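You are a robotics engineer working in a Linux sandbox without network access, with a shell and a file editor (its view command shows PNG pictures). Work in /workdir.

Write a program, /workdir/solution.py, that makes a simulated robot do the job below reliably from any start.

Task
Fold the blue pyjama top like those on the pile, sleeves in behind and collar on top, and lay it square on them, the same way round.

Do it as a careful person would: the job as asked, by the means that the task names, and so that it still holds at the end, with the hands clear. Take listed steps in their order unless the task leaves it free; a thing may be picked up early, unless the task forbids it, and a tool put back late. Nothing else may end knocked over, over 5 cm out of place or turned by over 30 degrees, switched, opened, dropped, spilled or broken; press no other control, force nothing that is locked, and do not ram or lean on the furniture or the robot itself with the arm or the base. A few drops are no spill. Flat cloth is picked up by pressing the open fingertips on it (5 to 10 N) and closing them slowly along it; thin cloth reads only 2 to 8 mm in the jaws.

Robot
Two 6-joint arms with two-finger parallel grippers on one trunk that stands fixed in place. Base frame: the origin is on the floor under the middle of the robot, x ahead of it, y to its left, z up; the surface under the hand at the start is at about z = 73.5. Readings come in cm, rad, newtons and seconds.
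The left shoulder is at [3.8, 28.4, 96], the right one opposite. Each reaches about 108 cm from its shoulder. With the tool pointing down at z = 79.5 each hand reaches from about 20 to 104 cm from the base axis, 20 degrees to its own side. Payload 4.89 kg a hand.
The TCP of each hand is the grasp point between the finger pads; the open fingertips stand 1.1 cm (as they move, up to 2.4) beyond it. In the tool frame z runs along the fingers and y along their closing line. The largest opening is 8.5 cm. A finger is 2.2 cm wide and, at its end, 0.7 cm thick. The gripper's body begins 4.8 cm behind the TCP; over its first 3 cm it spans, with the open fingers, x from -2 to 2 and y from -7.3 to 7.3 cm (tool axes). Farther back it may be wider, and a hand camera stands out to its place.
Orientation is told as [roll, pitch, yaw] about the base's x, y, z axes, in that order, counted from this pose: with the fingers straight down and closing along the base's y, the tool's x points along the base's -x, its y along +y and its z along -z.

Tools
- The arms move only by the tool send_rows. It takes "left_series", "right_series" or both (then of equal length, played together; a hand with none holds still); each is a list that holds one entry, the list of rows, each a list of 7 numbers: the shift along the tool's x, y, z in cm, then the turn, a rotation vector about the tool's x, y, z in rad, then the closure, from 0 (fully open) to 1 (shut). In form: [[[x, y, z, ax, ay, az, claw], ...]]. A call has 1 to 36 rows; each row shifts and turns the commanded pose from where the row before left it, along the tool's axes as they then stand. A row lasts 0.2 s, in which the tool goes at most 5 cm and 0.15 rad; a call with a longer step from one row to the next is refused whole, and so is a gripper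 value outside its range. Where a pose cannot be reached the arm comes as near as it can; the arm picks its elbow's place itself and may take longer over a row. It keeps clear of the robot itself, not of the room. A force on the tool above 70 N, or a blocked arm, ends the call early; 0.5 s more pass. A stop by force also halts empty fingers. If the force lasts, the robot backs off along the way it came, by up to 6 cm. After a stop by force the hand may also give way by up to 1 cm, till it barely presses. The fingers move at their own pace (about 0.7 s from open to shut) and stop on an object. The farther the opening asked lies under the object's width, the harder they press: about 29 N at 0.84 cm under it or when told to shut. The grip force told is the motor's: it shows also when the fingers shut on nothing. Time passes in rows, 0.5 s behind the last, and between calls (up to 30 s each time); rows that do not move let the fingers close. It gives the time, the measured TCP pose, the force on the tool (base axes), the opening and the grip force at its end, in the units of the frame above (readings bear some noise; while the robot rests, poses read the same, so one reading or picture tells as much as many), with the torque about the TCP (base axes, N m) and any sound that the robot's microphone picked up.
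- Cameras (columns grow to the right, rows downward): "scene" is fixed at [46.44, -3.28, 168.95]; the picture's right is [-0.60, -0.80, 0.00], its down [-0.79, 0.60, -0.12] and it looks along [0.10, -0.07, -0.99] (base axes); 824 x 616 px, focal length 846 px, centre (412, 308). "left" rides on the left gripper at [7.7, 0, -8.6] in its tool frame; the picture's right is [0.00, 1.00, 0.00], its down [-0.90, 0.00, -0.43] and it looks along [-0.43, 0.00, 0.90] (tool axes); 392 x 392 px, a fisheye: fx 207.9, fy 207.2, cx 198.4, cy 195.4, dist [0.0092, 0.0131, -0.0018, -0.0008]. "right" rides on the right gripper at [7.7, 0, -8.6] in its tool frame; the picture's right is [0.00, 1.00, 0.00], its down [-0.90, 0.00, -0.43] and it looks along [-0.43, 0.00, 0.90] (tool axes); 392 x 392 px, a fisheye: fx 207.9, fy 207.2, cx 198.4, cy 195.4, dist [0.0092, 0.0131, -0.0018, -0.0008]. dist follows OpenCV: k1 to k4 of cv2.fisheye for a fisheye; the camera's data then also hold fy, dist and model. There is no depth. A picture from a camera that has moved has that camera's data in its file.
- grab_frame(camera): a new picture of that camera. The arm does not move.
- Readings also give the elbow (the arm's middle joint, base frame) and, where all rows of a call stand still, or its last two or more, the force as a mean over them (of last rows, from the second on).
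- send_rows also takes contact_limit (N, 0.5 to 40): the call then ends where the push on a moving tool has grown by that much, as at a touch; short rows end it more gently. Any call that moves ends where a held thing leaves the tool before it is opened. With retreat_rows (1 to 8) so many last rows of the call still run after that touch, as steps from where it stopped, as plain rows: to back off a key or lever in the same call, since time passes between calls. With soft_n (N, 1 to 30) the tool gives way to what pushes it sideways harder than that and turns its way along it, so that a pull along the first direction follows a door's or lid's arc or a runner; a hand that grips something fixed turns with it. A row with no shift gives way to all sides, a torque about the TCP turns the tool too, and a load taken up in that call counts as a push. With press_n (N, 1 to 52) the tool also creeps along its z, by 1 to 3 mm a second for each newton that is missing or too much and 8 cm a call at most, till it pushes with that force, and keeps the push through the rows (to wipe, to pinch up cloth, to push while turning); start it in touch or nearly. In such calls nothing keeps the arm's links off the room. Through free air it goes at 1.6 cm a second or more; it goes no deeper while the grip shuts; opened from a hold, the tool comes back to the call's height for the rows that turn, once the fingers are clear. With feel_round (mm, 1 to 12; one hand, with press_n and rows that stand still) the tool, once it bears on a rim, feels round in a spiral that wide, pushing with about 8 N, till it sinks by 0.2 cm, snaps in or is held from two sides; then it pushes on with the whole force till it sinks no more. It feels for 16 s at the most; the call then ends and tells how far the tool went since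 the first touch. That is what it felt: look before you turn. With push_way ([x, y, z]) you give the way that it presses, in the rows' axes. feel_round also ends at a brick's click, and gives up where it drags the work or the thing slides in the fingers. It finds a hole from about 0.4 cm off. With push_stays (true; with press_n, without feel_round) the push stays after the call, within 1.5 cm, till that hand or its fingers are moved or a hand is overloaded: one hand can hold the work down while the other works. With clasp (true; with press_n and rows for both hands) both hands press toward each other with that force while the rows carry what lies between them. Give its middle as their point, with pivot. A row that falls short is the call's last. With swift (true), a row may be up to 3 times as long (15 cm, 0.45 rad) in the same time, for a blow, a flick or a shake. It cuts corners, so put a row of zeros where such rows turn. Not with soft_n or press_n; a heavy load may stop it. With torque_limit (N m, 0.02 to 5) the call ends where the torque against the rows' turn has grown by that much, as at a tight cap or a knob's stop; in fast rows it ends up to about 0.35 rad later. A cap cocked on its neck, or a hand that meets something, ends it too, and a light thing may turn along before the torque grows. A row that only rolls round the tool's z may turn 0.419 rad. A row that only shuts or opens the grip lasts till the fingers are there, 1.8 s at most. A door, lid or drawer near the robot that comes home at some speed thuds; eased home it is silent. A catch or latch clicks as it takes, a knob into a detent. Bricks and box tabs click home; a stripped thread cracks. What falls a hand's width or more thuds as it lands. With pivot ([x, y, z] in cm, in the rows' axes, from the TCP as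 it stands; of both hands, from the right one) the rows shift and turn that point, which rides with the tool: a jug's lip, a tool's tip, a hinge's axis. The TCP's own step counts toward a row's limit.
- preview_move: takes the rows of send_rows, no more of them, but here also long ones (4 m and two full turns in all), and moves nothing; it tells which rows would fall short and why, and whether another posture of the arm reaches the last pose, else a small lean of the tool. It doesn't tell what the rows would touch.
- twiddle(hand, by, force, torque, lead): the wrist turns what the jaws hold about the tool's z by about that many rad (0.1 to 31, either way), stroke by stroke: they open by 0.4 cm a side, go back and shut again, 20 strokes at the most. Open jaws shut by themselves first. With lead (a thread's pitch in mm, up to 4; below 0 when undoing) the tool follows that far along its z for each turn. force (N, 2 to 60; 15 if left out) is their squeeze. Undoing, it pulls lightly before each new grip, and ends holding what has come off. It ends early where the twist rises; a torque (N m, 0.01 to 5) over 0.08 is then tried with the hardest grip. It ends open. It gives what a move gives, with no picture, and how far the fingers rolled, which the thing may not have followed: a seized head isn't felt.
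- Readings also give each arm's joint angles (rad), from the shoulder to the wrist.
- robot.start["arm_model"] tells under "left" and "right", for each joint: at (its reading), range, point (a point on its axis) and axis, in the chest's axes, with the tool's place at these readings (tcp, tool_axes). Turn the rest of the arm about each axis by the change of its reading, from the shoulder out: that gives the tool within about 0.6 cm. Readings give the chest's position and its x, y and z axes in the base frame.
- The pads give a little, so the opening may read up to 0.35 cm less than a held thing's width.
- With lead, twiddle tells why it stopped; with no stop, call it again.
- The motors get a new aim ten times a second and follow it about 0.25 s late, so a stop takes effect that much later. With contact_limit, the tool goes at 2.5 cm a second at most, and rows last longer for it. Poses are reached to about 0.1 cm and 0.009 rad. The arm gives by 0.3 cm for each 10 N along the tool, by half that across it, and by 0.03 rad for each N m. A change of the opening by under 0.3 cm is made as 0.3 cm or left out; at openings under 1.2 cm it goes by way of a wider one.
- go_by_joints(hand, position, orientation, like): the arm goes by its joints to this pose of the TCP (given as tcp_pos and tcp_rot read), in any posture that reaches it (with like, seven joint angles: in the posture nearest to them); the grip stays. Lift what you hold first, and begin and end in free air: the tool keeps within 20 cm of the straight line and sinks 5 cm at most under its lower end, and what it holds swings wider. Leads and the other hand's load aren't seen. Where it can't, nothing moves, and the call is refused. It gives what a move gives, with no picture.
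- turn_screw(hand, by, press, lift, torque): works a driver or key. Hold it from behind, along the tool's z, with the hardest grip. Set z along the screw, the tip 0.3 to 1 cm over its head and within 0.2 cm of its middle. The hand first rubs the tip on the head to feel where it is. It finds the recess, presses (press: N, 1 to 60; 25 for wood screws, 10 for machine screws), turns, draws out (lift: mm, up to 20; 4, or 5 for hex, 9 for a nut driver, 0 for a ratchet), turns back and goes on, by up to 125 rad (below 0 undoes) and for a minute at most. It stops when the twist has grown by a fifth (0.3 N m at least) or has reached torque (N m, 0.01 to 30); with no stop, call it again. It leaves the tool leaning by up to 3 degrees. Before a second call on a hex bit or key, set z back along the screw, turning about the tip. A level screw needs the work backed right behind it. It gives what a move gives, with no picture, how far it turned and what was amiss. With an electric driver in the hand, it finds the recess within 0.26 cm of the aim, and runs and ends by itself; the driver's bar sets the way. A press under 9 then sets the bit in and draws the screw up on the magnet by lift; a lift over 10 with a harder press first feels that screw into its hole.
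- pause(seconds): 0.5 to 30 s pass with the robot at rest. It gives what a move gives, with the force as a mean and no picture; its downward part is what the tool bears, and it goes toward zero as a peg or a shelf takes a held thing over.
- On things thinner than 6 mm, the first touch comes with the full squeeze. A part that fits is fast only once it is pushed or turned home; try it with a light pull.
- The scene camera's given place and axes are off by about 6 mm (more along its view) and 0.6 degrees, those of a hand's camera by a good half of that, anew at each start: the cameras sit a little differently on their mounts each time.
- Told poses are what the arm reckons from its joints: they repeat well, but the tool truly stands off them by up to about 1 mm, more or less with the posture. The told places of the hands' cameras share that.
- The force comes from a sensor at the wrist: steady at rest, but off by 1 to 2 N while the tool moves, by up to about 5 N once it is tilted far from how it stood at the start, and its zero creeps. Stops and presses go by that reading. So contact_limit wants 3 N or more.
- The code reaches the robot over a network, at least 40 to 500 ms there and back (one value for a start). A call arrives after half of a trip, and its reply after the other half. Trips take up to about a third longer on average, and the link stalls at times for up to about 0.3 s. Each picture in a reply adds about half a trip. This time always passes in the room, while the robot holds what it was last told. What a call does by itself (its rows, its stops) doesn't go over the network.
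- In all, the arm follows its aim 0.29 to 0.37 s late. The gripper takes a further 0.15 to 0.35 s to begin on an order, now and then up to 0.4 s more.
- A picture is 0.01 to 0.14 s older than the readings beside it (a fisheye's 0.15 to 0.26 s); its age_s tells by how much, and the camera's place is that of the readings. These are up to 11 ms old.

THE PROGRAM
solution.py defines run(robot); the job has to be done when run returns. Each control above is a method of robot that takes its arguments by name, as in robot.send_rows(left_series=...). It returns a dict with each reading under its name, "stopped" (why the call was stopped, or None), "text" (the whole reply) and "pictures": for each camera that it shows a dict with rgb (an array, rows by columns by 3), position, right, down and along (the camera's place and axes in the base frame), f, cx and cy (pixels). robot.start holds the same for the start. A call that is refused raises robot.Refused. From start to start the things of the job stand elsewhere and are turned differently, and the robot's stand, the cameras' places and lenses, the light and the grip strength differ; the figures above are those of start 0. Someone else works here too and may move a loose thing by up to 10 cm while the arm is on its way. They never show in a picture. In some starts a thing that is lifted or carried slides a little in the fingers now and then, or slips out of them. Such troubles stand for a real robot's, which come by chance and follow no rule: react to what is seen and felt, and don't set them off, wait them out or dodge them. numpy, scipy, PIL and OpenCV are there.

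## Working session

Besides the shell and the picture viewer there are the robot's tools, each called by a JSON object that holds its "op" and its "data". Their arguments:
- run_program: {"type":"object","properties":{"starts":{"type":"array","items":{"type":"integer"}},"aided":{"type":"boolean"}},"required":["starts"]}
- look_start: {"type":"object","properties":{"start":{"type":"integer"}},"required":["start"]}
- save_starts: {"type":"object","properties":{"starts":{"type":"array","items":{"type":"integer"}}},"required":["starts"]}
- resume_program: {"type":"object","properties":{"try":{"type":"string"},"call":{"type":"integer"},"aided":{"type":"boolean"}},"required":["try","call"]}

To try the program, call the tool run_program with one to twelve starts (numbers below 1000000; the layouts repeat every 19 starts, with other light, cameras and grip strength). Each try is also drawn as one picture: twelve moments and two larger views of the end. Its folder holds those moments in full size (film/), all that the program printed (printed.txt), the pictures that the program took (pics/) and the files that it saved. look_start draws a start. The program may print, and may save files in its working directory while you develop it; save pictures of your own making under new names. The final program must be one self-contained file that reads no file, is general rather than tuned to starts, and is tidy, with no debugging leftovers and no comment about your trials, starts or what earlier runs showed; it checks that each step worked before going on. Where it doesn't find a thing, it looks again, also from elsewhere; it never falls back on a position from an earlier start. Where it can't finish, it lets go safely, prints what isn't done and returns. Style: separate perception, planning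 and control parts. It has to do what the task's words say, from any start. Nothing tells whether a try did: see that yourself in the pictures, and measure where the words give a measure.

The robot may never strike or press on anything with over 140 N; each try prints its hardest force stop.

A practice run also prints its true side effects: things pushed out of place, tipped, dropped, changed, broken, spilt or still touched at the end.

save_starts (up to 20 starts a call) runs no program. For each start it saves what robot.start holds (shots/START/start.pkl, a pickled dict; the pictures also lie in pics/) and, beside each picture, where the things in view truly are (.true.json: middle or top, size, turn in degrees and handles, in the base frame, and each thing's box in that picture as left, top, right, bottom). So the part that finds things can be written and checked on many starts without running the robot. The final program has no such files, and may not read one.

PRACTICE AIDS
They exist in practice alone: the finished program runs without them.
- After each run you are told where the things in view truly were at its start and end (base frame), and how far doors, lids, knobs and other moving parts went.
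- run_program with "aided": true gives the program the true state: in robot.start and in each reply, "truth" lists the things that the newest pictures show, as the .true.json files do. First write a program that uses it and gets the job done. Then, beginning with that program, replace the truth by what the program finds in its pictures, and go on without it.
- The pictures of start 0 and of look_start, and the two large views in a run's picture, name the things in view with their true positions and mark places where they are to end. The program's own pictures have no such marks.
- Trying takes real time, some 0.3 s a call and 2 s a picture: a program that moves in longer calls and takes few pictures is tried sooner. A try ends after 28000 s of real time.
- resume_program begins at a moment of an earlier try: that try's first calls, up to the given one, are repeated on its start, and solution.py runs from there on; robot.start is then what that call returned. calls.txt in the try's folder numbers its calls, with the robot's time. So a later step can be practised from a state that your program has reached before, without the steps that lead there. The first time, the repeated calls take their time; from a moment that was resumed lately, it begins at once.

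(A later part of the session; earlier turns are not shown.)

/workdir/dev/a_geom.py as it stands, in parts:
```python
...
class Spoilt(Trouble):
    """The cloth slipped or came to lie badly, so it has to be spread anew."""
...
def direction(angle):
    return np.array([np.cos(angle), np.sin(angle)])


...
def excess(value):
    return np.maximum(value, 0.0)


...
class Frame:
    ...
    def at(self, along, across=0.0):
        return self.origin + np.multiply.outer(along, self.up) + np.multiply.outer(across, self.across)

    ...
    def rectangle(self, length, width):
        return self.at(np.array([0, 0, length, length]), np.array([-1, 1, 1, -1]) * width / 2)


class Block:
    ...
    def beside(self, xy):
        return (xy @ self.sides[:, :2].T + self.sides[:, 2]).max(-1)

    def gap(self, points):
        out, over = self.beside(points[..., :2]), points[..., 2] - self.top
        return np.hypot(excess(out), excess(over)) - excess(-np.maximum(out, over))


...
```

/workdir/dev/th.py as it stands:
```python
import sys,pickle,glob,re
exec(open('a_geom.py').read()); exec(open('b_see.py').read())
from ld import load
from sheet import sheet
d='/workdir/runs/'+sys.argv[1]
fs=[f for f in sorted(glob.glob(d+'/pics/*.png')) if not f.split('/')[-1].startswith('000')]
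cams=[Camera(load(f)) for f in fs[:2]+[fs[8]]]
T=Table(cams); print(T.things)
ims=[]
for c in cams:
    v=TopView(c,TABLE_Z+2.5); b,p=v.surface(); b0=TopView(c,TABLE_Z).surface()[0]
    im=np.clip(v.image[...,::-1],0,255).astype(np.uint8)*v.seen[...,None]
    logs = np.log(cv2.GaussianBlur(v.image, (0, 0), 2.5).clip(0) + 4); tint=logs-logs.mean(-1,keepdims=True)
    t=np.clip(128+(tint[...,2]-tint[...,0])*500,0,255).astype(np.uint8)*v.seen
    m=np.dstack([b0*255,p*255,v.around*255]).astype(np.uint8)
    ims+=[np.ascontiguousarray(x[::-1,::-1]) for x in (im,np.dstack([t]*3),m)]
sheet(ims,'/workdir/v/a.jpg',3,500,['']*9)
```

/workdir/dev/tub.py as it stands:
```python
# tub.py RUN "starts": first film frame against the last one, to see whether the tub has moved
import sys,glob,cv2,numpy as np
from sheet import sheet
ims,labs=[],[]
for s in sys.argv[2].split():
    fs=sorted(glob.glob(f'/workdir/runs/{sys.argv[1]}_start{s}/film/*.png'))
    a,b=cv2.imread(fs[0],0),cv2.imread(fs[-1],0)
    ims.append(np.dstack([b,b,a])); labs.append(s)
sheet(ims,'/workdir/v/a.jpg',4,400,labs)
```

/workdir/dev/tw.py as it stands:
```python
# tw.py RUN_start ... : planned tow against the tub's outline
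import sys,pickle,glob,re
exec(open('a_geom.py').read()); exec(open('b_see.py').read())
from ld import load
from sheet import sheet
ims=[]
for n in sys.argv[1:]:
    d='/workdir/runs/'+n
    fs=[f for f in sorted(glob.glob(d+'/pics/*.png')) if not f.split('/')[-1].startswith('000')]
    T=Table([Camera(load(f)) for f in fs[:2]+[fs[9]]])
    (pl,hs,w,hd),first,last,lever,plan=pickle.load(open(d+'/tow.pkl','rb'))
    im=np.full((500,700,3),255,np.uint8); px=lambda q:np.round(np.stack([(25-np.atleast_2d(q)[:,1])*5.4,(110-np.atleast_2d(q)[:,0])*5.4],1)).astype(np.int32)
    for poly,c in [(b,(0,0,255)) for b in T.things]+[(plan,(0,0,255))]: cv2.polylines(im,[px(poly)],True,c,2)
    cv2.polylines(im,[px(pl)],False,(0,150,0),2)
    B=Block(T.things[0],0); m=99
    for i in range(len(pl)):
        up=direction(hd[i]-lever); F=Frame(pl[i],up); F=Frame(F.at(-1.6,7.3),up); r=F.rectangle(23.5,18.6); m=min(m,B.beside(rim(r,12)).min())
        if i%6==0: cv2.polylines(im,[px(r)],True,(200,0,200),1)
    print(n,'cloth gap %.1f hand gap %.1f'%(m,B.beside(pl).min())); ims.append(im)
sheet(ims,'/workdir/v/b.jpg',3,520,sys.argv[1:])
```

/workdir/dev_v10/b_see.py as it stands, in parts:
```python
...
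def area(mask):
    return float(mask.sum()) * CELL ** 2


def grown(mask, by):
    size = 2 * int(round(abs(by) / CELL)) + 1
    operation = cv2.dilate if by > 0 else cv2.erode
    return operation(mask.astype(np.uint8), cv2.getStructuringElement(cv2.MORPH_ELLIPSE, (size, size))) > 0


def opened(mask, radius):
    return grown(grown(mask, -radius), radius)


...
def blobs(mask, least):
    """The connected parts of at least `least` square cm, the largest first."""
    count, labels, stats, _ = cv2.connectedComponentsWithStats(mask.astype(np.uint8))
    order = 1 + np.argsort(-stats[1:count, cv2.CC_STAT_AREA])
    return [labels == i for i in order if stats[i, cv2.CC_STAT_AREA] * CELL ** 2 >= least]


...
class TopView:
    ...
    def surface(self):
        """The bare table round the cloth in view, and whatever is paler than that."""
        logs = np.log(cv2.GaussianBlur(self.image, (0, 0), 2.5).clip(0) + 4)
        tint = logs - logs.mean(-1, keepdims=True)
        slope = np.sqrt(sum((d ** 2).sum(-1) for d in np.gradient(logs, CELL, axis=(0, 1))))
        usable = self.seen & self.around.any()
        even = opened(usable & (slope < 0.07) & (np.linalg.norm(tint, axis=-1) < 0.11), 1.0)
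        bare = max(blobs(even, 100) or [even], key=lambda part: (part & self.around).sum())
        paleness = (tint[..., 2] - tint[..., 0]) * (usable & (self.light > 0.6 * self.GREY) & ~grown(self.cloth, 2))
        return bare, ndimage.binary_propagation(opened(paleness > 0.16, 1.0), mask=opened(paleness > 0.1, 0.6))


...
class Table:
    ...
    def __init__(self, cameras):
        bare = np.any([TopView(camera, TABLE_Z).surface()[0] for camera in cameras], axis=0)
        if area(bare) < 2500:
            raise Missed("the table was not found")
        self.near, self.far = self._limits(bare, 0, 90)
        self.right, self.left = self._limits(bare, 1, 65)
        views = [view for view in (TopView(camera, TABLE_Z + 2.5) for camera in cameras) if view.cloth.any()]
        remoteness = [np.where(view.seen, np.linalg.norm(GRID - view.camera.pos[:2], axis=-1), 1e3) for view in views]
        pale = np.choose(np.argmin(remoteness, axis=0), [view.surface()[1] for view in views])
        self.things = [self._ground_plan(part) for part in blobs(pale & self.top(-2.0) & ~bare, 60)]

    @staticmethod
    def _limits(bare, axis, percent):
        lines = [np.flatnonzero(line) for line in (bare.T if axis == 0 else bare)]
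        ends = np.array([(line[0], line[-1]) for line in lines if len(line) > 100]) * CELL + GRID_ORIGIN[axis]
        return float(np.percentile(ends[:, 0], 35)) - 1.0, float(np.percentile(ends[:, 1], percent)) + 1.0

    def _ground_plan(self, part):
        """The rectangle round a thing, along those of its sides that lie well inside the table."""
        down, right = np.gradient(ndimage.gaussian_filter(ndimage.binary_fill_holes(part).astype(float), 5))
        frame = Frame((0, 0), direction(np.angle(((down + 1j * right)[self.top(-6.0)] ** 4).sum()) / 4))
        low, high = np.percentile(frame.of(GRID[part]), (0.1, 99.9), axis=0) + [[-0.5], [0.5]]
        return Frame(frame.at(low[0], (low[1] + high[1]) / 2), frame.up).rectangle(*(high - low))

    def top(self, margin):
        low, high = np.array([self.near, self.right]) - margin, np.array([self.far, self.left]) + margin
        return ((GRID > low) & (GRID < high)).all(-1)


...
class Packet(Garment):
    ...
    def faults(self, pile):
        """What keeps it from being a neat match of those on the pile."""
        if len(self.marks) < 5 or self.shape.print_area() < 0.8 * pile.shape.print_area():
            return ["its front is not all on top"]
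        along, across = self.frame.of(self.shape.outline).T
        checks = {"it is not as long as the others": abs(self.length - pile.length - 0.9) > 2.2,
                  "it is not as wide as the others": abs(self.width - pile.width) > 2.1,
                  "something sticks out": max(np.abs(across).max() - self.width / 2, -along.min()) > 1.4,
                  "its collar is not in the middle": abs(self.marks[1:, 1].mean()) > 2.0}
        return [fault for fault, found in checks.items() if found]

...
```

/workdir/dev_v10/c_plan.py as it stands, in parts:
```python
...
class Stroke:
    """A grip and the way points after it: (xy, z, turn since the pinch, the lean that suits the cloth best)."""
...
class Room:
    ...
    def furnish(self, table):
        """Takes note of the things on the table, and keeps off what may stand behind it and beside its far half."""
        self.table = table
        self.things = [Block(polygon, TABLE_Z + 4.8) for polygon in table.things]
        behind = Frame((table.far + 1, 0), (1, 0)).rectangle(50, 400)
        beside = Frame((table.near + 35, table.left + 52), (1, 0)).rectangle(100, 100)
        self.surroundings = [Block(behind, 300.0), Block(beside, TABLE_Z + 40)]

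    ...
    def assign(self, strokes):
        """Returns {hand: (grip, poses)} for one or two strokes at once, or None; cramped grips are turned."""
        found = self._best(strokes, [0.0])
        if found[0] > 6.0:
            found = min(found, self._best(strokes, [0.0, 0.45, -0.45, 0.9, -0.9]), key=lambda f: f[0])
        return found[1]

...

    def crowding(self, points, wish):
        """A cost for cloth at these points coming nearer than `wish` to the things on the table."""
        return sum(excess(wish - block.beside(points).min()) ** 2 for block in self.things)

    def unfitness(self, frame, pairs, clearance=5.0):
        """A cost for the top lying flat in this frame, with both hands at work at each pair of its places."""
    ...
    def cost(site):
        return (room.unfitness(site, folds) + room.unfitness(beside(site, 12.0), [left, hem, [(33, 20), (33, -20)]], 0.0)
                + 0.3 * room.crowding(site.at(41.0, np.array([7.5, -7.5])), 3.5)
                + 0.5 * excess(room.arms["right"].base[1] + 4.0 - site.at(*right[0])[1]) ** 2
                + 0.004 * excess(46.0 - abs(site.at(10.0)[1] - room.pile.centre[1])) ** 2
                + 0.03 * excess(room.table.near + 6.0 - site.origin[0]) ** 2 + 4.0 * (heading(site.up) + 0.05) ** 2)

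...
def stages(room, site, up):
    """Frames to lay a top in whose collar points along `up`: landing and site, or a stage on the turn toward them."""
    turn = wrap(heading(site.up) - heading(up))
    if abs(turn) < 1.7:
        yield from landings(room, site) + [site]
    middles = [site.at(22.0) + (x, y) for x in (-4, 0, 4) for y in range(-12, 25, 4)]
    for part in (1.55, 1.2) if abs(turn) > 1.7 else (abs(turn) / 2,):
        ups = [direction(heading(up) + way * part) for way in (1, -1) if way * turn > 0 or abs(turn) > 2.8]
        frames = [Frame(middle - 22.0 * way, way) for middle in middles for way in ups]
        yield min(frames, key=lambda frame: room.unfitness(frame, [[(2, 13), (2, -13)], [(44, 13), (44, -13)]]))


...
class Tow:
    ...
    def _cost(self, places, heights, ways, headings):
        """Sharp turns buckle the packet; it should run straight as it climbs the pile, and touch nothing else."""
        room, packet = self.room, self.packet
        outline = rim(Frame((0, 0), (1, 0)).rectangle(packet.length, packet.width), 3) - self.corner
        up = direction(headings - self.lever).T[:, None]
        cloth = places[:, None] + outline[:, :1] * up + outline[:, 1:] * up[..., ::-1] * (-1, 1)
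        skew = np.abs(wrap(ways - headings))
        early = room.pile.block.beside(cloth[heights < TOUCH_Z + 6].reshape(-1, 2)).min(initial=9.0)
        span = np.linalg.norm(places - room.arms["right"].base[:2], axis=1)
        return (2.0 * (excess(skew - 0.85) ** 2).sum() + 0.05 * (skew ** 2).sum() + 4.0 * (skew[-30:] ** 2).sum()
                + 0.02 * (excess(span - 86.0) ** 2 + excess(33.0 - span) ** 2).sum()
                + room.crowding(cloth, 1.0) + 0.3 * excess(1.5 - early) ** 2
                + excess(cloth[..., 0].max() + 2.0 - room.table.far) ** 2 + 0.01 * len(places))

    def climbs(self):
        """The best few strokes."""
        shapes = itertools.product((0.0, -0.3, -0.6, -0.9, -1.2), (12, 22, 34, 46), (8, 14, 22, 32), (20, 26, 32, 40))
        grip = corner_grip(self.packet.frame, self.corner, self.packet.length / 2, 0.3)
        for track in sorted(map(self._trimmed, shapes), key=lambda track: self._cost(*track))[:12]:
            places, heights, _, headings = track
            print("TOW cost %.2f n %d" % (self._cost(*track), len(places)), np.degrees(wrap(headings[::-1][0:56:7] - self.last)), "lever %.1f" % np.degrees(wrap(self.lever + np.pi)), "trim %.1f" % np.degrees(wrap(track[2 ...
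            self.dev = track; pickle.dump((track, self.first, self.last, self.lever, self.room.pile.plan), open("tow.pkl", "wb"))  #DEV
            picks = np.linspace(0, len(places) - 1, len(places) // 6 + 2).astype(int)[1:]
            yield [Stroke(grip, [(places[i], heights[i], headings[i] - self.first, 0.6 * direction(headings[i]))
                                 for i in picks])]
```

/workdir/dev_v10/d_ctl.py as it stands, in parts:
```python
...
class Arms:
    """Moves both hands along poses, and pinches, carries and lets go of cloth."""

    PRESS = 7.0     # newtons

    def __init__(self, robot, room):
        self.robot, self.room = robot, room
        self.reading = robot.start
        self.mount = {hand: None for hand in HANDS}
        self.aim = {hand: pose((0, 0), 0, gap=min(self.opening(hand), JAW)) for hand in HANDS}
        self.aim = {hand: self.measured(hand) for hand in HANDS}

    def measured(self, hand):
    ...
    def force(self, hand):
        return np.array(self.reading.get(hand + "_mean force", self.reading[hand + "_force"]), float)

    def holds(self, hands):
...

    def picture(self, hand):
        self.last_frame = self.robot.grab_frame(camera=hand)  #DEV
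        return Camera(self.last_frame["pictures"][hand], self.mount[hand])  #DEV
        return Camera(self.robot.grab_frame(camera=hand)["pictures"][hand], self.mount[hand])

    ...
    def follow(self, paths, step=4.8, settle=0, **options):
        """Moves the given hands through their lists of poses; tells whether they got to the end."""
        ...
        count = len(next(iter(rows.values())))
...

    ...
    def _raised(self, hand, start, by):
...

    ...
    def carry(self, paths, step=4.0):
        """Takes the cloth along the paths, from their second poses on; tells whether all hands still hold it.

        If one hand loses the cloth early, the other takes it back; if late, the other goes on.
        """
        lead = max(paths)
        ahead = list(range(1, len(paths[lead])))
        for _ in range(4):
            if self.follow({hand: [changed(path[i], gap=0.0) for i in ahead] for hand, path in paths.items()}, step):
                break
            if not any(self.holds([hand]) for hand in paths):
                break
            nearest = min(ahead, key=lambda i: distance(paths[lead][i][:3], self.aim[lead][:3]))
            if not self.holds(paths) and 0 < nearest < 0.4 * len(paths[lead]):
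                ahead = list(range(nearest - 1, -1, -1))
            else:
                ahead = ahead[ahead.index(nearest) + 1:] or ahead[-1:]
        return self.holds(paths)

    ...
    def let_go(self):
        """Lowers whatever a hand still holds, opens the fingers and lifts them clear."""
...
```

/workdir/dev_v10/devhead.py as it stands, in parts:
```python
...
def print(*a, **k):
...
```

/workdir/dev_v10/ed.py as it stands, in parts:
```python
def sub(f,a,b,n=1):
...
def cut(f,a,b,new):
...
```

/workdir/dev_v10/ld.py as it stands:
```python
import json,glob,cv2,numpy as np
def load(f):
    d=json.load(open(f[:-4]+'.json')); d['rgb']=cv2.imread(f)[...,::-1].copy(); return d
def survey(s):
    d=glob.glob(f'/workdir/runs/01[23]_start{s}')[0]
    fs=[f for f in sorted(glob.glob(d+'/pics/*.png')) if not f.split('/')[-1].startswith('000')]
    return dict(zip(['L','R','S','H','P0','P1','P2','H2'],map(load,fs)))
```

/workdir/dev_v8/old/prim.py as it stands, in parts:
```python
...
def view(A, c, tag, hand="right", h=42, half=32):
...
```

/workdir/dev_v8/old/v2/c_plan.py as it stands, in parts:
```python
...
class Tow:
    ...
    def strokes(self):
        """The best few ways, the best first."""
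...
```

View /workdir/v/a.jpg

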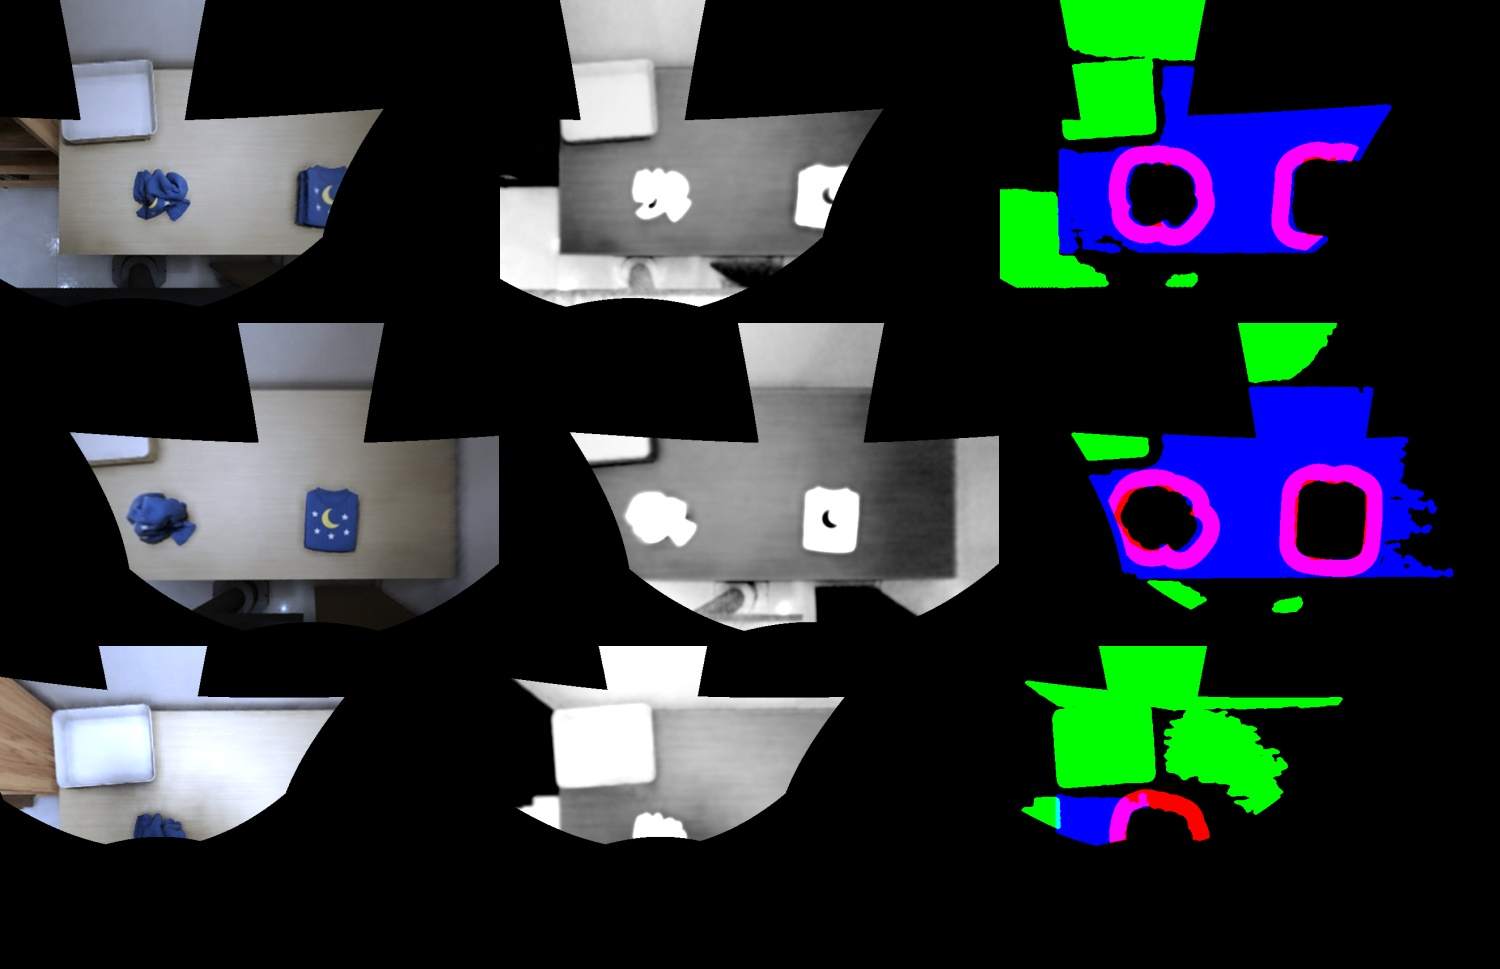

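```bash
cd /workdir/dev
PYTHONPATH=. python3 - <<'E'
from ed import *
sub('b_see.py','''        """The bare table round the cloth in view, and whatever is paler than that."""''','''        """The bare table round the cloth in view, and how much paler than that each place is."""''')
sub('b_see.py','''        paleness = (tint[..., 2] - tint[..., 0]) * (usable & (self.light > 0.6 * self.GREY) & ~grown(self.cloth, 2))
        return bare, ndimage.binary_propagation(opened(paleness > 0.16, 1.0), mask=opened(paleness > 0.1, 0.6))
''','''        return bare, (tint[..., 2] - tint[..., 0]) * (usable & (self.light > 0.6 * self.GREY) & ~grown(self.cloth, 2))
''')
sub('b_see.py','''        pale = np.choose(np.argmin(remoteness, axis=0), [view.surface()[1] for view in views])
        self.things = [self._ground_plan(part) for part in blobs(pale & self.top(-2.0) & ~bare, 60)]
''','''        paleness = np.choose(np.argmin(remoteness, axis=0), [view.surface()[1] for view in views])
        pale = ndimage.binary_propagation(opened(paleness > 0.16, 1.0), mask=opened(paleness > 0.1, 0.6))
        parts = blobs(pale & self.top(-2.0) & ~bare, 60)
        self.dev = [(area(part), np.median(paleness[part]), self._contrast(paleness, part)) for part in parts]  #DEV
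        self.things = [self._ground_plan(part) for part in parts if self._contrast(paleness, part) > 0.09]

    def _contrast(self, paleness, part):
        """How much paler the part is than the table next to it; a sheen on the table fades out slowly."""
        return np.median(paleness[part]) - np.percentile(paleness[grown(part, 3.0) & self.top(-2.0) & ~part], 50)
''')
E
cat > th2.py <<'E'
import sys,pickle,glob,re
from multiprocessing import Pool
def G(p):
    g={}; exec(open(p+'/a_geom.py').read()+open(p+'/b_see.py').read(),g); return g
N,O=G('/workdir/dev'),G('/workdir/dev_v10')
from ld import *
def go(d):
    fs=[f for f in sorted(glob.glob(d+'/pics/*.png')) if not f.split('/')[-1].startswith('000')]
    out=d.split('/')[-1]
    for sel in (fs[:2],fs[:2]+[fs[8]]):
        a=N['Table']([N['Camera'](load(f)) for f in sel]); b=O['Table']([O['Camera'](load(f)) for f in sel])
        out+=' | '+' '.join('%.0f %.2f %.2f'%x for x in a.dev)+' n %d/%d'%(len(a.things),len(b.things))
        if a.things and b.things: out+=' d %.1f'%max(np.abs(a.things[0].min(0)-b.things[0].min(0)))
    return out
if __name__=='__main__':
    for o in Pool(8).map(go,sorted(glob.glob('/workdir/runs/02[3-8]_start*'))): print(o)
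E
python3 th2.py
```

```text
023_start100 | 798 0.22 0.22 n 1/1 d 0.0 | 832 0.26 0.26 n 1/1 d 0.0
023_start101 | 807 0.25 0.25 n 1/1 d 0.0 | 853 0.28 0.26 n 1/1 d 0.0
023_start102 | 698 0.16 0.16 n 1/1 d 0.0 | 825 0.17 0.17 n 1/1 d 0.0
023_start103 | 732 0.22 0.22 n 1/1 d 0.4 | 792 0.25 0.25 n 1/1 d 0.0
023_start105 | 778 0.19 0.19 n 1/1 d 0.0 | 830 0.22 0.22 n 1/1 d 0.0
023_start107 | 664 0.20 0.20 n 1/1 d 0.0 | 851 0.20 0.20 n 1/1 d 0.0
023_start109 | 758 0.20 0.20 n 1/1 d 0.0 | 756 0.17 0.17 n 1/1 d 0.0
023_start110 | 618 0.20 0.20 n 1/1 d 0.0 | 810 0.18 0.18 n 1/1 d 0.0
023_start113 | 380 0.22 0.22 n 1/1 d 0.0 | 380 0.22 0.22 n 1/1 d 0.0
023_start114 | 717 0.21 0.21 n 1/1 d 0.0 | 787 0.19 0.23 n 1/1 d 0.0
023_start115 | 831 0.18 0.18 n 1/1 d 0.0 | 858 0.22 0.22 n 1/1 d 0.0
023_start118 | 768 0.20 0.20 n 1/1 d 0.0 | 813 0.25 0.25 n 1/1 d 0.0
024_start118 | 770 0.20 0.20 n 1/1 d 0.0 | 812 0.25 0.25 n 1/1 d 0.0
024_start120 | 761 0.19 0.19 n 1/1 d 0.0 | 832 0.24 0.24 n 1/1 d 0.0
024_start121 | 653 0.17 0.17 n 1/1 d 0.0 | 808 0.19 0.19 n 1/1 d 0.0
024_start122 | 793 0.18 0.18 n 1/1 d 0.0 | 873 0.20 0.20 n 1/1 d 0.0
024_start124 | 770 0.21 0.21 n 1/1 d 0.0 | 821 0.24 0.24 n 1/1 d 0.0
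024_start125 | 794 0.24 0.24 n 1/1 d 0.0 | 824 0.28 0.28 n 1/1 d 0.0
024_start126 | 695 0.18 0.18 n 1/1 d 0.0 | 858 0.19 0.19 n 1/1 d 0.0
024_start129 | 664 0.17 0.17 n 1/1 d 0.0 | 822 0.18 0.18 n 1/1 d 0.0
024_start130 | 775 0.18 0.18 n 1/1 d 0.0 | 815 0.23 0.23 n 1/1 d 0.0
024_start132 | 380 0.17 0.17 n 1/1 d 0.0 | 387 0.17 0.17 n 1/1 d 0.0
024_start140 | 700 0.17 0.17 n 1/1 d 0.0 | 829 0.17 0.17 n 1/1 d 0.0
024_start141 | 768 0.18 0.18 n 1/1 d 0.1 | 844 0.20 0.20 n 1/1 d 0.0
025_start150 | 696 0.18 0.18 n 1/1 d 0.0 | 863 0.18 0.21 n 1/1 d 0.0
025_start151 | 407 0.19 0.19 n 1/1 d 0.0 | 407 0.19 0.19 n 1/1 d 0.0
025_start152 | 659 0.18 0.18 n 1/1 d 0.0 | 832 0.18 0.21 n 1/1 d 0.0
025_start153 | 802 0.18 0.18 n 1/1 d 0.0 | 834 0.21 0.21 n 1/1 d 0.0
025_start154 | 740 0.22 0.22 n 1/1 d 0.0 | 856 0.19 0.19 n 1/1 d 0.0
025_start155 | 834 0.23 0.23 n 1/1 d 0.0 | 857 0.26 0.25 n 1/1 d 0.0
025_start156 | 755 0.17 0.17 n 1/1 d 0.0 | 812 0.23 0.23 n 1/1 d 0.0
025_start157 | 861 0.22 0.22 n 1/1 d 0.0 | 851 0.25 0.25 n 1/1 d 0.0
025_start158 | 779 0.19 0.19 n 1/1 d 0.0 | 820 0.23 0.23 n 1/1 d 0.0
025_start159 | 666 0.20 0.20 n 1/1 d 0.0 | 811 0.19 0.19 n 1/1 d 0.0
025_start160 | 753 0.22 0.22 n 1/1 d 0.1 | 833 0.24 0.24 n 1/1 d 0.0
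025_start161 | 807 0.19 0.19 n 1/1 d 0.0 | 850 0.25 0.24 n 1/1 d 0.0
026_start162 | 757 0.19 0.19 n 1/1 d 0.0 | 810 0.23 0.23 n 1/1 d 0.0
026_start163 | 783 0.18 0.18 n 1/1 d 0.0 | 816 0.20 0.20 n 1/1 d 0.0
026_start164 | 702 0.23 0.23 n 1/1 d 0.0 | 854 0.23 0.23 n 1/1 d 0.0
026_start165 | 742 0.22 0.22 n 1/1 d 0.0 | 862 0.28 0.27 n 1/1 d 0.0
026_start166 | 781 0.18 0.18 n 1/1 d 0.0 | 857 0.24 0.24 n 1/1 d 0.0
026_start167 | 639 0.24 0.24 n 1/1 d 0.0 | 827 0.23 0.23 n 1/1 d 0.0
026_start168 | 786 0.18 0.18 n 1/1 d 0.0 | 811 0.21 0.21 n 1/1 d 0.0
026_start169 | 670 0.22 0.22 n 1/1 d 0.0 | 804 0.22 0.25 n 1/1 d 0.0
026_start170 | 386 0.18 0.18 n 1/1 d 0.0 | 386 0.18 0.18 n 1/1 d 0.0
026_start171 | 716 0.19 0.19 n 1/1 d 0.0 | 868 0.19 0.22 n 1/1 d 0.0
026_start172 | 792 0.21 0.21 n 1/1 d 0.0 | 799 0.23 0.23 n 1/1 d 0.0
026_start173 | 706 0.23 0.23 n 1/1 d 0.0 | 806 0.20 0.21 n 1/1 d 0.0
027_start174 | 796 0.17 0.17 n 1/1 d 0.0 | 810 0.22 0.22 n 1/1 d 0.0
027_start175 | 791 0.17 0.17 n 1/1 d 0.0 | 834 0.25 0.25 n 1/1 d 0.0
027_start176 | 796 0.18 0.18 n 1/1 d 0.0 | 850 0.20 0.20 n 1/1 d 0.0
027_start177 | 817 0.24 0.24 n 1/1 d 0.0 | 867 0.31 0.28 n 1/1 d 0.0
027_start178 | 665 0.19 0.19 n 1/1 d 0.0 | 820 0.18 0.18 n 1/1 d 0.0
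027_start179 | 738 0.19 0.19 n 1/1 d 0.0 | 813 0.20 0.20 n 1/1 d 0.0
027_start180 | 774 0.22 0.22 n 1/1 d 0.0 | 812 0.24 0.24 n 1/1 d 0.0
027_start181 | 778 0.19 0.19 n 1/1 d 0.0 | 836 0.22 0.22 n 1/1 d 0.0
027_start182 | 796 0.19 0.19 n 1/1 d 0.0 | 800 0.24 0.24 n 1/1 d 0.0
027_start183 | 685 0.22 0.22 n 1/1 d 0.0 | 819 0.21 0.21 n 1/1 d 0.0
027_start184 | 721 0.22 0.22 n 1/1 d 0.0 | 830 0.31 0.29 333 0.12 -0.00 n 1/2 d 0.0
027_start185 | 799 0.24 0.24 n 1/1 d 0.0 | 822 0.20 0.20 n 1/1 d 0.0
028_start186 | 656 0.17 0.17 n 1/1 d 0.0 | 834 0.17 0.17 n 1/1 d 0.0
028_start187 | 789 0.22 0.22 n 1/1 d 0.0 | 816 0.23 0.23 n 1/1 d 0.0
028_start188 | 678 0.18 0.18 n 1/1 d 0.0 | 825 0.19 0.20 n 1/1 d 0.0
028_start189 | 395 0.16 0.16 n 1/1 d 0.0 | 395 0.16 0.16 n 1/1 d 0.0
028_start190 | 684 0.18 0.18 n 1/1 d 0.0 | 815 0.17 0.20 n 1/1 d 0.0
028_start191 | 770 0.21 0.21 n 1/1 d 0.0 | 823 0.24 0.24 n 1/1 d 0.0
028_start192 | 732 0.22 0.22 n 1/1 d 0.0 | 793 0.20 0.20 n 1/1 d 0.0
028_start193 | 821 0.19 0.19 n 1/1 d 0.0 | 847 0.24 0.24 n 1/1 d 0.0
028_start194 | 788 0.20 0.20 n 1/1 d 0.0 | 823 0.26 0.25 n 1/1 d 0.0
028_start195 | 780 0.21 0.21 n 1/1 d 0.0 | 816 0.24 0.24 n 1/1 d 0.0
028_start196 | 783 0.19 0.19 n 1/1 d 0.0 | 850 0.24 0.24 n 1/1 d 0.0
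028_start197 | 723 0.20 0.20 n 1/1 d 0.0 | 848 0.21 0.21 n 1/1 d 0.0
```

```bash
cd /workdir/dev; cmp ../solution.py ../sol_027.py && echo "solution is v10"; for f in a_geom.py b_see.py c_plan.py d_ctl.py e_job.py; do diff ../dev_v10/$f $f; done; cat ed.py; cat fin.sh; cat smoke.py
```

```text
solution is v10
89c89
<         """The bare table round the cloth in view, and whatever is paler than that."""
---
>         """The bare table round the cloth in view, and how much paler than that each place is."""
96,97c96
<         paleness = (tint[..., 2] - tint[..., 0]) * (usable & (self.light > 0.6 * self.GREY) & ~grown(self.cloth, 2))
<         return bare, ndimage.binary_propagation(opened(paleness > 0.16, 1.0), mask=opened(paleness > 0.1, 0.6))
---
>         return bare, (tint[..., 2] - tint[..., 0]) * (usable & (self.light > 0.6 * self.GREY) & ~grown(self.cloth, 2))
195,196c194,202
<         pale = np.choose(np.argmin(remoteness, axis=0), [view.surface()[1] for view in views])
<         self.things = [self._ground_plan(part) for part in blobs(pale & self.top(-2.0) & ~bare, 60)]
---
>         paleness = np.choose(np.argmin(remoteness, axis=0), [view.surface()[1] for view in views])
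>         pale = ndimage.binary_propagation(opened(paleness > 0.16, 1.0), mask=opened(paleness > 0.1, 0.6))
>         parts = blobs(pale & self.top(-2.0) & ~bare, 60)
>         self.dev = [(area(part), np.median(paleness[part]), self._contrast(paleness, part)) for part in parts]  #DEV
>         self.things = [self._ground_plan(part) for part in parts if self._contrast(paleness, part) > 0.09]
> 
>     def _contrast(self, paleness, part):
>         """How much paler the part is than the table next to it; a sheen on the table fades out slowly."""
>         return np.median(paleness[part]) - np.percentile(paleness[grown(part, 3.0) & self.top(-2.0) & ~part], 50)
def sub(f,a,b,n=1):
    s=open(f).read(); assert s.count(a)>=1,(f,a); s=s.replace(a,b) if n==0 else s.replace(a,b,n); open(f,'w').write(s)
def cut(f,a,b,new):
    s=open(f).read(); i=s.index(a); j=s.index(b,i) if b else len(s); open(f,'w').write(s[:i]+new+s[j:])
#!/bin/bash
cd /workdir/dev; cat a_geom.py b_see.py c_plan.py d_ctl.py e_job.py | grep -v '#DEV' > /workdir/solution.py; python3 -m py_compile /workdir/solution.py && echo built final
python3 -m pyflakes /workdir/solution.py 2>/dev/null; awk 'length>128' /workdir/solution.py | wc -l; wc -l /workdir/solution.py
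import os,sys,pickle,time,glob
sys.path.insert(0,'/workdir/dev')
from ld import *
from fake import Fake
RUN,S=sys.argv[1],int(sys.argv[2])
os.makedirs('/tmp/sm_start70',exist_ok=True); os.chdir('/tmp/sm_start70'); open('log.txt','w')
G={}; exec(open('/workdir/solution.py').read(),G)
seq=[load(f) for f in sorted(glob.glob(f'/workdir/runs/{RUN}_start{S}/pics/*.png')) if not f.split('/')[-1].startswith('000')]
if 'SPLIT' in G and RUN<'021': G['SPLIT']=lambda job,paths:paths
R=Fake(S%19); prev=[None]
def grab(camera):
    if seq: prev[0]=seq.pop(0)
    return dict(pictures={camera:prev[0]})
R.grab_frame=grab
if len(sys.argv)>3: exec(sys.argv[3],G)
t=time.time(); G['run'](R); print(time.time()-t,len(seq))
```

```bash
cd /workdir/dev; PYTHONPATH=. python3 - <<'E'
from ed import *
cut('b_see.py','        pale = ndimage.binary_propagation','    @staticmethod\n    def _limits','''        parts = blobs(opened(paleness > 0.1, 0.6) & self.top(-2.0) & ~bare, 60)
        self.dev = [(area(part), np.median(paleness[part]), self._contrast(paleness, part)) for part in parts]  #DEV
        self.things = [self._ground_plan(part) for part in parts if self._contrast(paleness, part) > 0.08]

    def _contrast(self, paleness, part):
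        """How much paler the part is than the table next to it; a mere sheen fades out slowly."""
        return np.median(paleness[part]) - np.median(paleness[grown(part, 3.0) & self.top(-2.0) & ~part])

''')
sub('b_see.py','abs(self.length - pile.length - 0.9) > 2.2','abs(self.length - pile.length - 0.6) > 2.3')
E
python3 th2.py | awk '{print}' | grep -v "n 1/1 d 0.[0-2] | [0-9. ]* n 1/1 d 0.[0-2]$"
cat > tw2.py <<'E'
# the tow that the present sources would plan for each recorded packet, against the v10 one
import sys,pickle,glob,re,types
from multiprocessing import Pool
def G(p):
    g={}; exec(''.join(''.join(l for l in open(p+'/'+f) if '#DEV' not in l) for f in ('a_geom.py','b_see.py','c_plan.py')),g); return g
N,O=G('/workdir/dev'),G('/workdir/dev_v10')
from ld import *
def go(d):
    s=int(d.split('start')[-1]); log=open(d+'/log.txt').read()
    num=lambda k:[float(x) for x in re.findall(r'-?\d+\.?\d*',re.search('^'+k+'(.*)',log,re.M).group(1))]
    if 'TOW' not in log: return None
    pk,pl=num('PACKET'),num('PILE')
    if not 21<pk[3]<26: return None
    fs=[f for f in sorted(glob.glob(d+'/pics/*.png')) if not f.split('/')[-1].startswith('000')]
    n=[i for i,f in enumerate(fs) if 'left' in f]; sel=fs[:n[-1]+2]
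    n2=len(sel)+6
    out='%s L%d'%(d.split('/')[-1],s%19); res=[]
    T=N['Table']([N['Camera'](load(f)) for f in sel+[fs[n2]]])
    for g in (O,N):
        F,dr=g['Frame'],g['direction']
        room=g['Room'](pickle.load(open(f'/workdir/shots/{s%19}/start.pkl','rb'))); room.furnish(T)
        P=F(pl[:2],dr(np.radians(pl[2]))); p=types.SimpleNamespace(top=pl[5],centre=np.array(pl[:2]),frame=P,length=pl[3],width=pl[4],plan=F(P.at(-pl[3]/2),P.up).rectangle(pl[3],pl[4])); p.block=g['Block'](p.plan,pl[5]-1.5); room.pile=p
        packet=types.SimpleNamespace(frame=F(pk[:2],dr(pk[2])),length=pk[3],width=pk[4])
        tow=g['Tow'](room,packet,F(P.at(-pk[3]/2),P.up))
        ranked=[]; cost=tow._cost
        def rec(*t): c=cost(*t); ranked.append((c,t)); return c
        tow._cost=rec
        for k,stroke in enumerate(tow.climbs()):
            plan=room.assign(stroke)
            if plan: break
        c,(places,hs,w,hd)=sorted(ranked,key=lambda r:r[0])[k]
        B=room.things[0]; m=99
        for q,h in zip(places,hd):
            f=F(q,dr(h-tow.lever)); m=min(m,B.beside(g['rim'](F(f.at(*-tow.corner),f.up).rectangle(pk[3],pk[4]),12)).min())
        # clearance of the finger links from the rim, from their true shape
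        rows=g['densify']({'r':plan['right'][1]},1.0)['r']; A=g['tool_axes'](rows); gaps=[]
        for y,z in ((2.54,-3.3),(4.0,-5.15),(5.53,-7.0),(1.3,0.0),(0.7,2.0)):
            for sy in (1,-1):
                for x in (-1.0,1.0): gaps.append(B.gap(rows[:,:3]+A@np.array([x,sy*y,z])).min()-0.7)
        sk=np.abs(g['wrap'](w-hd))
        out+=' | k%d c%.1f hand %.1f link %.1f cloth %.1f skew0 %.2f max %.2f n%d'%(k,c,B.beside(places).min(),min(gaps),m,sk[:15].max(),sk.max(),len(places))
    return s%19,out
if __name__=='__main__':
    for _,o in sorted(filter(None,Pool(8).map(go,sorted(glob.glob('/workdir/runs/02[4-8]_start*'))))): print(o)
E
time python3 tw2.py | cut -c1-85
```

```text
023_start103 | 732 0.22 0.22 n 1/1 d 0.4 | 792 0.25 0.25 n 1/1 d 0.0
027_start184 | 721 0.22 0.22 n 1/1 d 0.0 | 830 0.31 0.29 333 0.12 -0.00 n 1/2 d 0.0
025_start152 L0 | k0 c8.1 hand 5.4 link 2.1 cloth 0.4 skew0 0.92 max 0.92 n88 | k0 c8
026_start171 L0 | k0 c7.5 hand 5.7 link 2.0 cloth 0.3 skew0 0.92 max 0.92 n86 | k0 c7
025_start153 L1 | k0 c5.4 hand 5.4 link 2.2 cloth 1.5 skew0 0.67 max 0.98 n101 | k0 c
026_start172 L1 | k0 c5.7 hand 4.7 link 1.9 cloth 0.5 skew0 0.55 max 0.93 n104 | k0 c
028_start191 L1 | k0 c6.4 hand 8.4 link 6.0 cloth 2.4 skew0 0.65 max 1.04 n92 | k0 c6
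025_start154 L2 | k0 c8.7 hand 11.9 link 5.6 cloth 9.1 skew0 1.03 max 1.16 n74 | k0 c
026_start173 L2 | k0 c7.4 hand 13.1 link 6.9 cloth 9.3 skew0 0.93 max 1.20 n73 | k0 c
028_start192 L2 | k0 c7.8 hand 12.5 link 6.2 cloth 9.2 skew0 0.98 max 1.17 n74 | k0 c
025_start155 L3 | k0 c7.4 hand 4.8 link 1.0 cloth 0.3 skew0 0.99 max 1.15 n91 | k0 c7
027_start174 L3 | k0 c7.0 hand 4.8 link 1.2 cloth 1.1 skew0 0.94 max 1.20 n90 | k0 c7
028_start193 L3 | k0 c5.7 hand 5.4 link 1.5 cloth 0.9 skew0 0.87 max 1.16 n87 | k0 c5
024_start118 L4 | k0 c4.8 hand 3.1 link 0.2 cloth 0.9 skew0 0.91 max 0.96 n94 | k0 c4
025_start156 L4 | k0 c6.2 hand 3.7 link 0.6 cloth 0.8 skew0 0.99 max 1.02 n94 | k0 c6
027_start175 L4 | k0 c4.5 hand 4.1 link 0.1 cloth 0.9 skew0 0.93 max 0.93 n93 | k0 c4
028_start194 L4 | k0 c5.1 hand 3.6 link -0.0 cloth 0.7 skew0 0.95 max 0.97 n94 | k0 c
025_start157 L5 | k0 c5.5 hand 5.9 link 1.2 cloth 2.6 skew0 0.77 max 1.04 n94 | k0 c5
027_start176 L5 | k0 c6.0 hand 7.9 link 2.9 cloth 4.2 skew0 0.75 max 1.09 n87 | k0 c6
028_start195 L5 | k0 c6.2 hand 7.2 link 2.3 cloth 4.3 skew0 0.80 max 1.10 n89 | k0 c6
024_start120 L6 | k0 c5.0 hand 7.6 link 3.3 cloth 3.6 skew0 0.80 max 0.91 n95 | k0 c5
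027_start177 L6 | k0 c5.1 hand 8.1 link 4.1 cloth 4.1 skew0 0.81 max 0.93 n93 | k0 c5
028_start196 L6 | k0 c5.6 hand 11.0 link 9.3 cloth 6.3 skew0 0.88 max 0.96 n89 | k0 c
024_start121 L7 | k0 c10.9 hand 5.1 link 1.0 cloth -0.8 skew0 1.24 max 1.24 n100 | k0
024_start140 L7 | k0 c5.9 hand 6.0 link 1.2 cloth 0.9 skew0 0.98 max 0.99 n96 | k0 c5
025_start159 L7 | k0 c10.8 hand 5.1 link 1.0 cloth -0.3 skew0 1.10 max 1.10 n96 | k0 
027_start178 L7 | k0 c5.4 hand 5.5 link 1.6 cloth 0.8 skew0 0.97 max 1.00 n95 | k0 c5
028_start197 L7 | k0 c5.1 hand 7.0 link 1.9 cloth 1.1 skew0 0.92 max 1.02 n93 | k0 c5
024_start122 L8 | k0 c10.1 hand 5.4 link 1.1 cloth 0.1 skew0 1.13 max 1.13 n116 | k0 
024_start141 L8 | k0 c7.4 hand 5.7 link 1.7 cloth 0.5 skew0 0.94 max 0.94 n114 | k0 c
025_start160 L8 | k0 c6.9 hand 7.0 link 2.5 cloth 1.4 skew0 0.93 max 0.98 n112 | k0 c
027_start179 L8 | k0 c6.9 hand 6.6 link 2.2 cloth 1.1 skew0 0.94 max 0.94 n113 | k0 c
025_start161 L9 | k0 c13.9 hand 10.2 link 5.0 cloth 3.3 skew0 0.62 max 0.86 n92 | k0 
027_start180 L9 | k0 c14.7 hand 9.8 link 4.9 cloth 4.6 skew0 0.92 max 0.92 n86 | k0 c
024_start124 L10 | k0 c9.0 hand 8.0 link 3.4 cloth 2.3 skew0 0.63 max 0.98 n100 | k0 
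026_start162 L10 | k0 c9.3 hand 8.6 link 4.4 cloth 2.5 skew0 0.63 max 1.01 n99 | k0 c
027_start181 L10 | k0 c10.2 hand 6.9 link 2.6 cloth 0.8 skew0 0.57 max 0.87 n102 | k0
024_start125 L11 | k0 c5.5 hand 8.0 link 2.8 cloth 2.9 skew0 0.69 max 0.89 n98 | k0 c
026_start163 L11 | k0 c5.5 hand 8.1 link 2.8 cloth 2.8 skew0 0.68 max 0.88 n99 | k0 c
027_start182 L11 | k0 c5.7 hand 7.3 link 2.7 cloth 2.1 skew0 0.64 max 0.88 n98 | k0 c
024_start126 L12 | k0 c5.9 hand 6.6 link 2.3 cloth 3.1 skew0 0.92 max 1.02 n83 | k0 c
026_start164 L12 | k0 c5.8 hand 6.7 link 2.2 cloth 3.2 skew0 0.91 max 1.08 n82 | k0 c
027_start183 L12 | k0 c6.3 hand 8.9 link 3.5 cloth 5.1 skew0 0.99 max 1.06 n77 | k0 c
026_start165 L13 | k0 c5.4 hand 7.0 link 1.9 cloth 2.6 skew0 0.55 max 0.91 n106 | k0 
027_start184 L13 | k0 c6.2 hand 5.1 link 0.9 cloth 1.2 skew0 0.48 max 0.94 n112 | k0 
026_start166 L14 | k0 c11.8 hand 8.4 link 4.4 cloth 5.6 skew0 1.21 max 1.41 n72 | k0 
027_start185 L14 | k0 c13.1 hand 8.0 link 3.1 cloth 5.4 skew0 1.22 max 1.42 n73 | k0 
024_start129 L15 | k0 c22.1 hand 4.6 link 0.6 cloth -1.7 skew0 1.26 max 1.26 n100 | k
026_start167 L15 | k0 c24.4 hand 4.4 link 1.0 cloth -2.1 skew0 1.24 max 1.24 n102 | k
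028_start186 L15 | k0 c18.6 hand 5.3 link 1.1 cloth -0.8 skew0 1.24 max 1.24 n101 | k
024_start130 L16 | k0 c7.1 hand 6.0 link 1.6 cloth 1.2 skew0 0.81 max 1.01 n99 | k0 c
026_start168 L16 | k0 c8.5 hand 5.3 link 1.4 cloth 0.5 skew0 0.93 max 1.27 n101 | k0 
028_start187 L16 | k0 c6.7 hand 7.0 link 1.7 cloth 1.3 skew0 0.73 max 1.05 n98 | k0 c
025_start150 L17 | k0 c6.4 hand 4.0 link 1.2 cloth 0.6 skew0 0.88 max 1.02 n91 | k0 c
026_start169 L17 | k0 c6.4 hand 5.5 link 1.9 cloth 2.9 skew0 0.85 max 1.13 n89 | k0 c
028_start188 L17 | k0 c7.3 hand 4.6 link 2.4 cloth 1.7 skew0 0.82 max 1.07 n86 | k0 c
024_start132 L18 | k0 c18.1 hand 5.9 link 1.6 cloth -0.5 skew0 1.24 max 1.24 n103 | k
025_start151 L18 | k0 c20.5 hand 6.2 link 1.4 cloth -0.2 skew0 1.36 max 1.36 n104 | k
026_start170 L18 | k0 c17.4 hand 5.7 link 1.7 cloth -0.4 skew0 1.30 max 1.30 n103 | k
real	2m4.186s
user	3m42.625s
sys	0m11.648s
```

```bash
cd /workdir/dev; PYTHONPATH=. python3 - <<'E'
from ed import *
sub('c_plan.py','''    def crowding(self, points, wish):''','''    def clearance(self, xy):
        """How far this place is from the nearest thing on the table."""
        return min([block.beside(xy) for block in self.things] + [np.inf])

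    def crowding(self, points, wish):''')
sub('c_plan.py','''                + room.crowding(cloth, 1.0) + 0.3 * excess(1.5 - early) ** 2''','''                + room.crowding(cloth, 1.0) + room.crowding(places, 5.0) + 0.3 * excess(1.5 - early) ** 2''')
sub('c_plan.py','''        """The best few strokes."""''','''        """The best few strokes. The wrist leans ahead, but less so beside a thing, which the fingers' links would brush."""''')
sub('c_plan.py','''            yield [Stroke(grip, [(places[i], heights[i], headings[i] - self.first, 0.6 * direction(headings[i]))
                                 for i in picks])]''','''            leans = np.interp([self.room.clearance(places[i]) for i in picks], (7.0, 11.0), (0.25, 0.6))
            yield [Stroke(grip, [(places[i], heights[i], headings[i] - self.first, lean * direction(headings[i]))
                                 for i, lean in zip(picks, leans)])]''')
sub('c_plan.py','''        yield min(frames, key=lambda frame: room.unfitness(frame, [[(2, 13), (2, -13)], [(44, 13), (44, -13)]]))''',
'''        yield min(frames, key=lambda frame: room.unfitness(frame, [[(2, 13), (2, -13)], [(44, 13), (44, -13)]])
                  + room.crowding(frame.at(0.0, np.array([13.0, -13.0])), 7.0))''')
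sub('d_ctl.py','''    PRESS = 7.0     # newtons
''','''    PRESS = 7.0     # newtons with which the fingertips bear on the cloth
    BUMP = 20.0     # newtons that tell of something in a hand's way
''')
sub('d_ctl.py','''    def picture(self, hand):''','''    def bumped(self, hands):
        return "force" in str(self.reading["stopped"]) or any(np.linalg.norm(self.force(hand)) > self.BUMP for hand in hands)

    def picture(self, hand):''')
sub('d_ctl.py','''        If one hand loses the cloth early, the other takes it back; if late, the other goes on.
        """
        lead = max(paths)
''','''        If one hand loses the cloth early, the other takes it back; if late, the other goes on. At a bump both stop.
        """
        lead = max(paths)
        paths = {hand: [self._raised(hand, path[0], 1.0)] + list(path[1:]) for hand, path in paths.items()}
''')
sub('d_ctl.py','''            if not any(self.holds([hand]) for hand in paths):
                break
''','''            if self.bumped(paths):
                self.follow({hand: [self._raised(hand, self.aim[hand], 3.0)] for hand in paths})
                self.let_go()
                raise Spoilt("a hand met something in its way")
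            if not any(self.holds([hand]) for hand in paths):
                break
''')
E
grep -h "SHORT" ../runs/02[2-8]_start*/log.txt | grep -v "SHORT \[\]" | sed 's/.*SHORT//' | cut -c1-260 | sed 's/[0-9.]\+/N/g' | sort | uniq -c | sort -rn | head; grep -n "SHORT" ../runs/028_start194/log.txt | cut -c1-520; echo; grep -h "SHORT" ../runs/02[2-7]_start*/log.txt | cut -c1-330 | head -20
```

```text
      2  ['stopped in row N (right hand): the held thing left the tool; the commanded pose is now the measured one']
      1  ['stopped in row N (right hand): the force on the tool passed its limit at N N (the readings are from after the stop); the commanded pose is now the measured one']
388:  mv t=972.3 w=6390 n=36  | r [62.35  1.6  79.4  -0.11 -0.69  0.05] g0.24 F[-17.3, -24.9, 52.2] | l [37.38  5.07 77.01 -0.07  0.    0.46] g0.32 F[0.3, -1.7, 1.8] SHORT []
389:  mv t=973.5 w=6400 n=1  | r [62.4   2.92 76.23 -0.08 -0.71  0.01] g0.24 F[-1.3, 1.0, 5.3] | l [37.41  5.14 76.95 -0.08  0.    0.46] g0.32 F[0.2, -0.8, 1.8] SHORT ['stopped in row 1 (right hand): the force on the tool passed its limit at 101 N (the readings are from after the stop); the commanded pose is now the measured one']
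390:  mv t=974.8 w=6415 n=1  | r [62.28  1.91 79.5  -0.11 -0.75  0.04] g0.24 F[0.0, 0.0, -0.5] | l [37.68  6.29 76.82 -0.08  0.    0.5 ] g0.32 F[0.6, -2.0, 1.9] SHORT []

  mv t=77.0 w=542 n=1  | l [ 28.8  -14.01 111.67  -1.47   0.    -0.  ] g0.53 F[-0.5, -1.1, -0.4] | r [ 33.18 -57.61 111.73  -1.47   0.18  -0.18] g0.0 F[0.4, -0.9, 0.4] SHORT ['stopped in row 1 (right hand): the held thing left the tool; the commanded pose is now the measured one']
```

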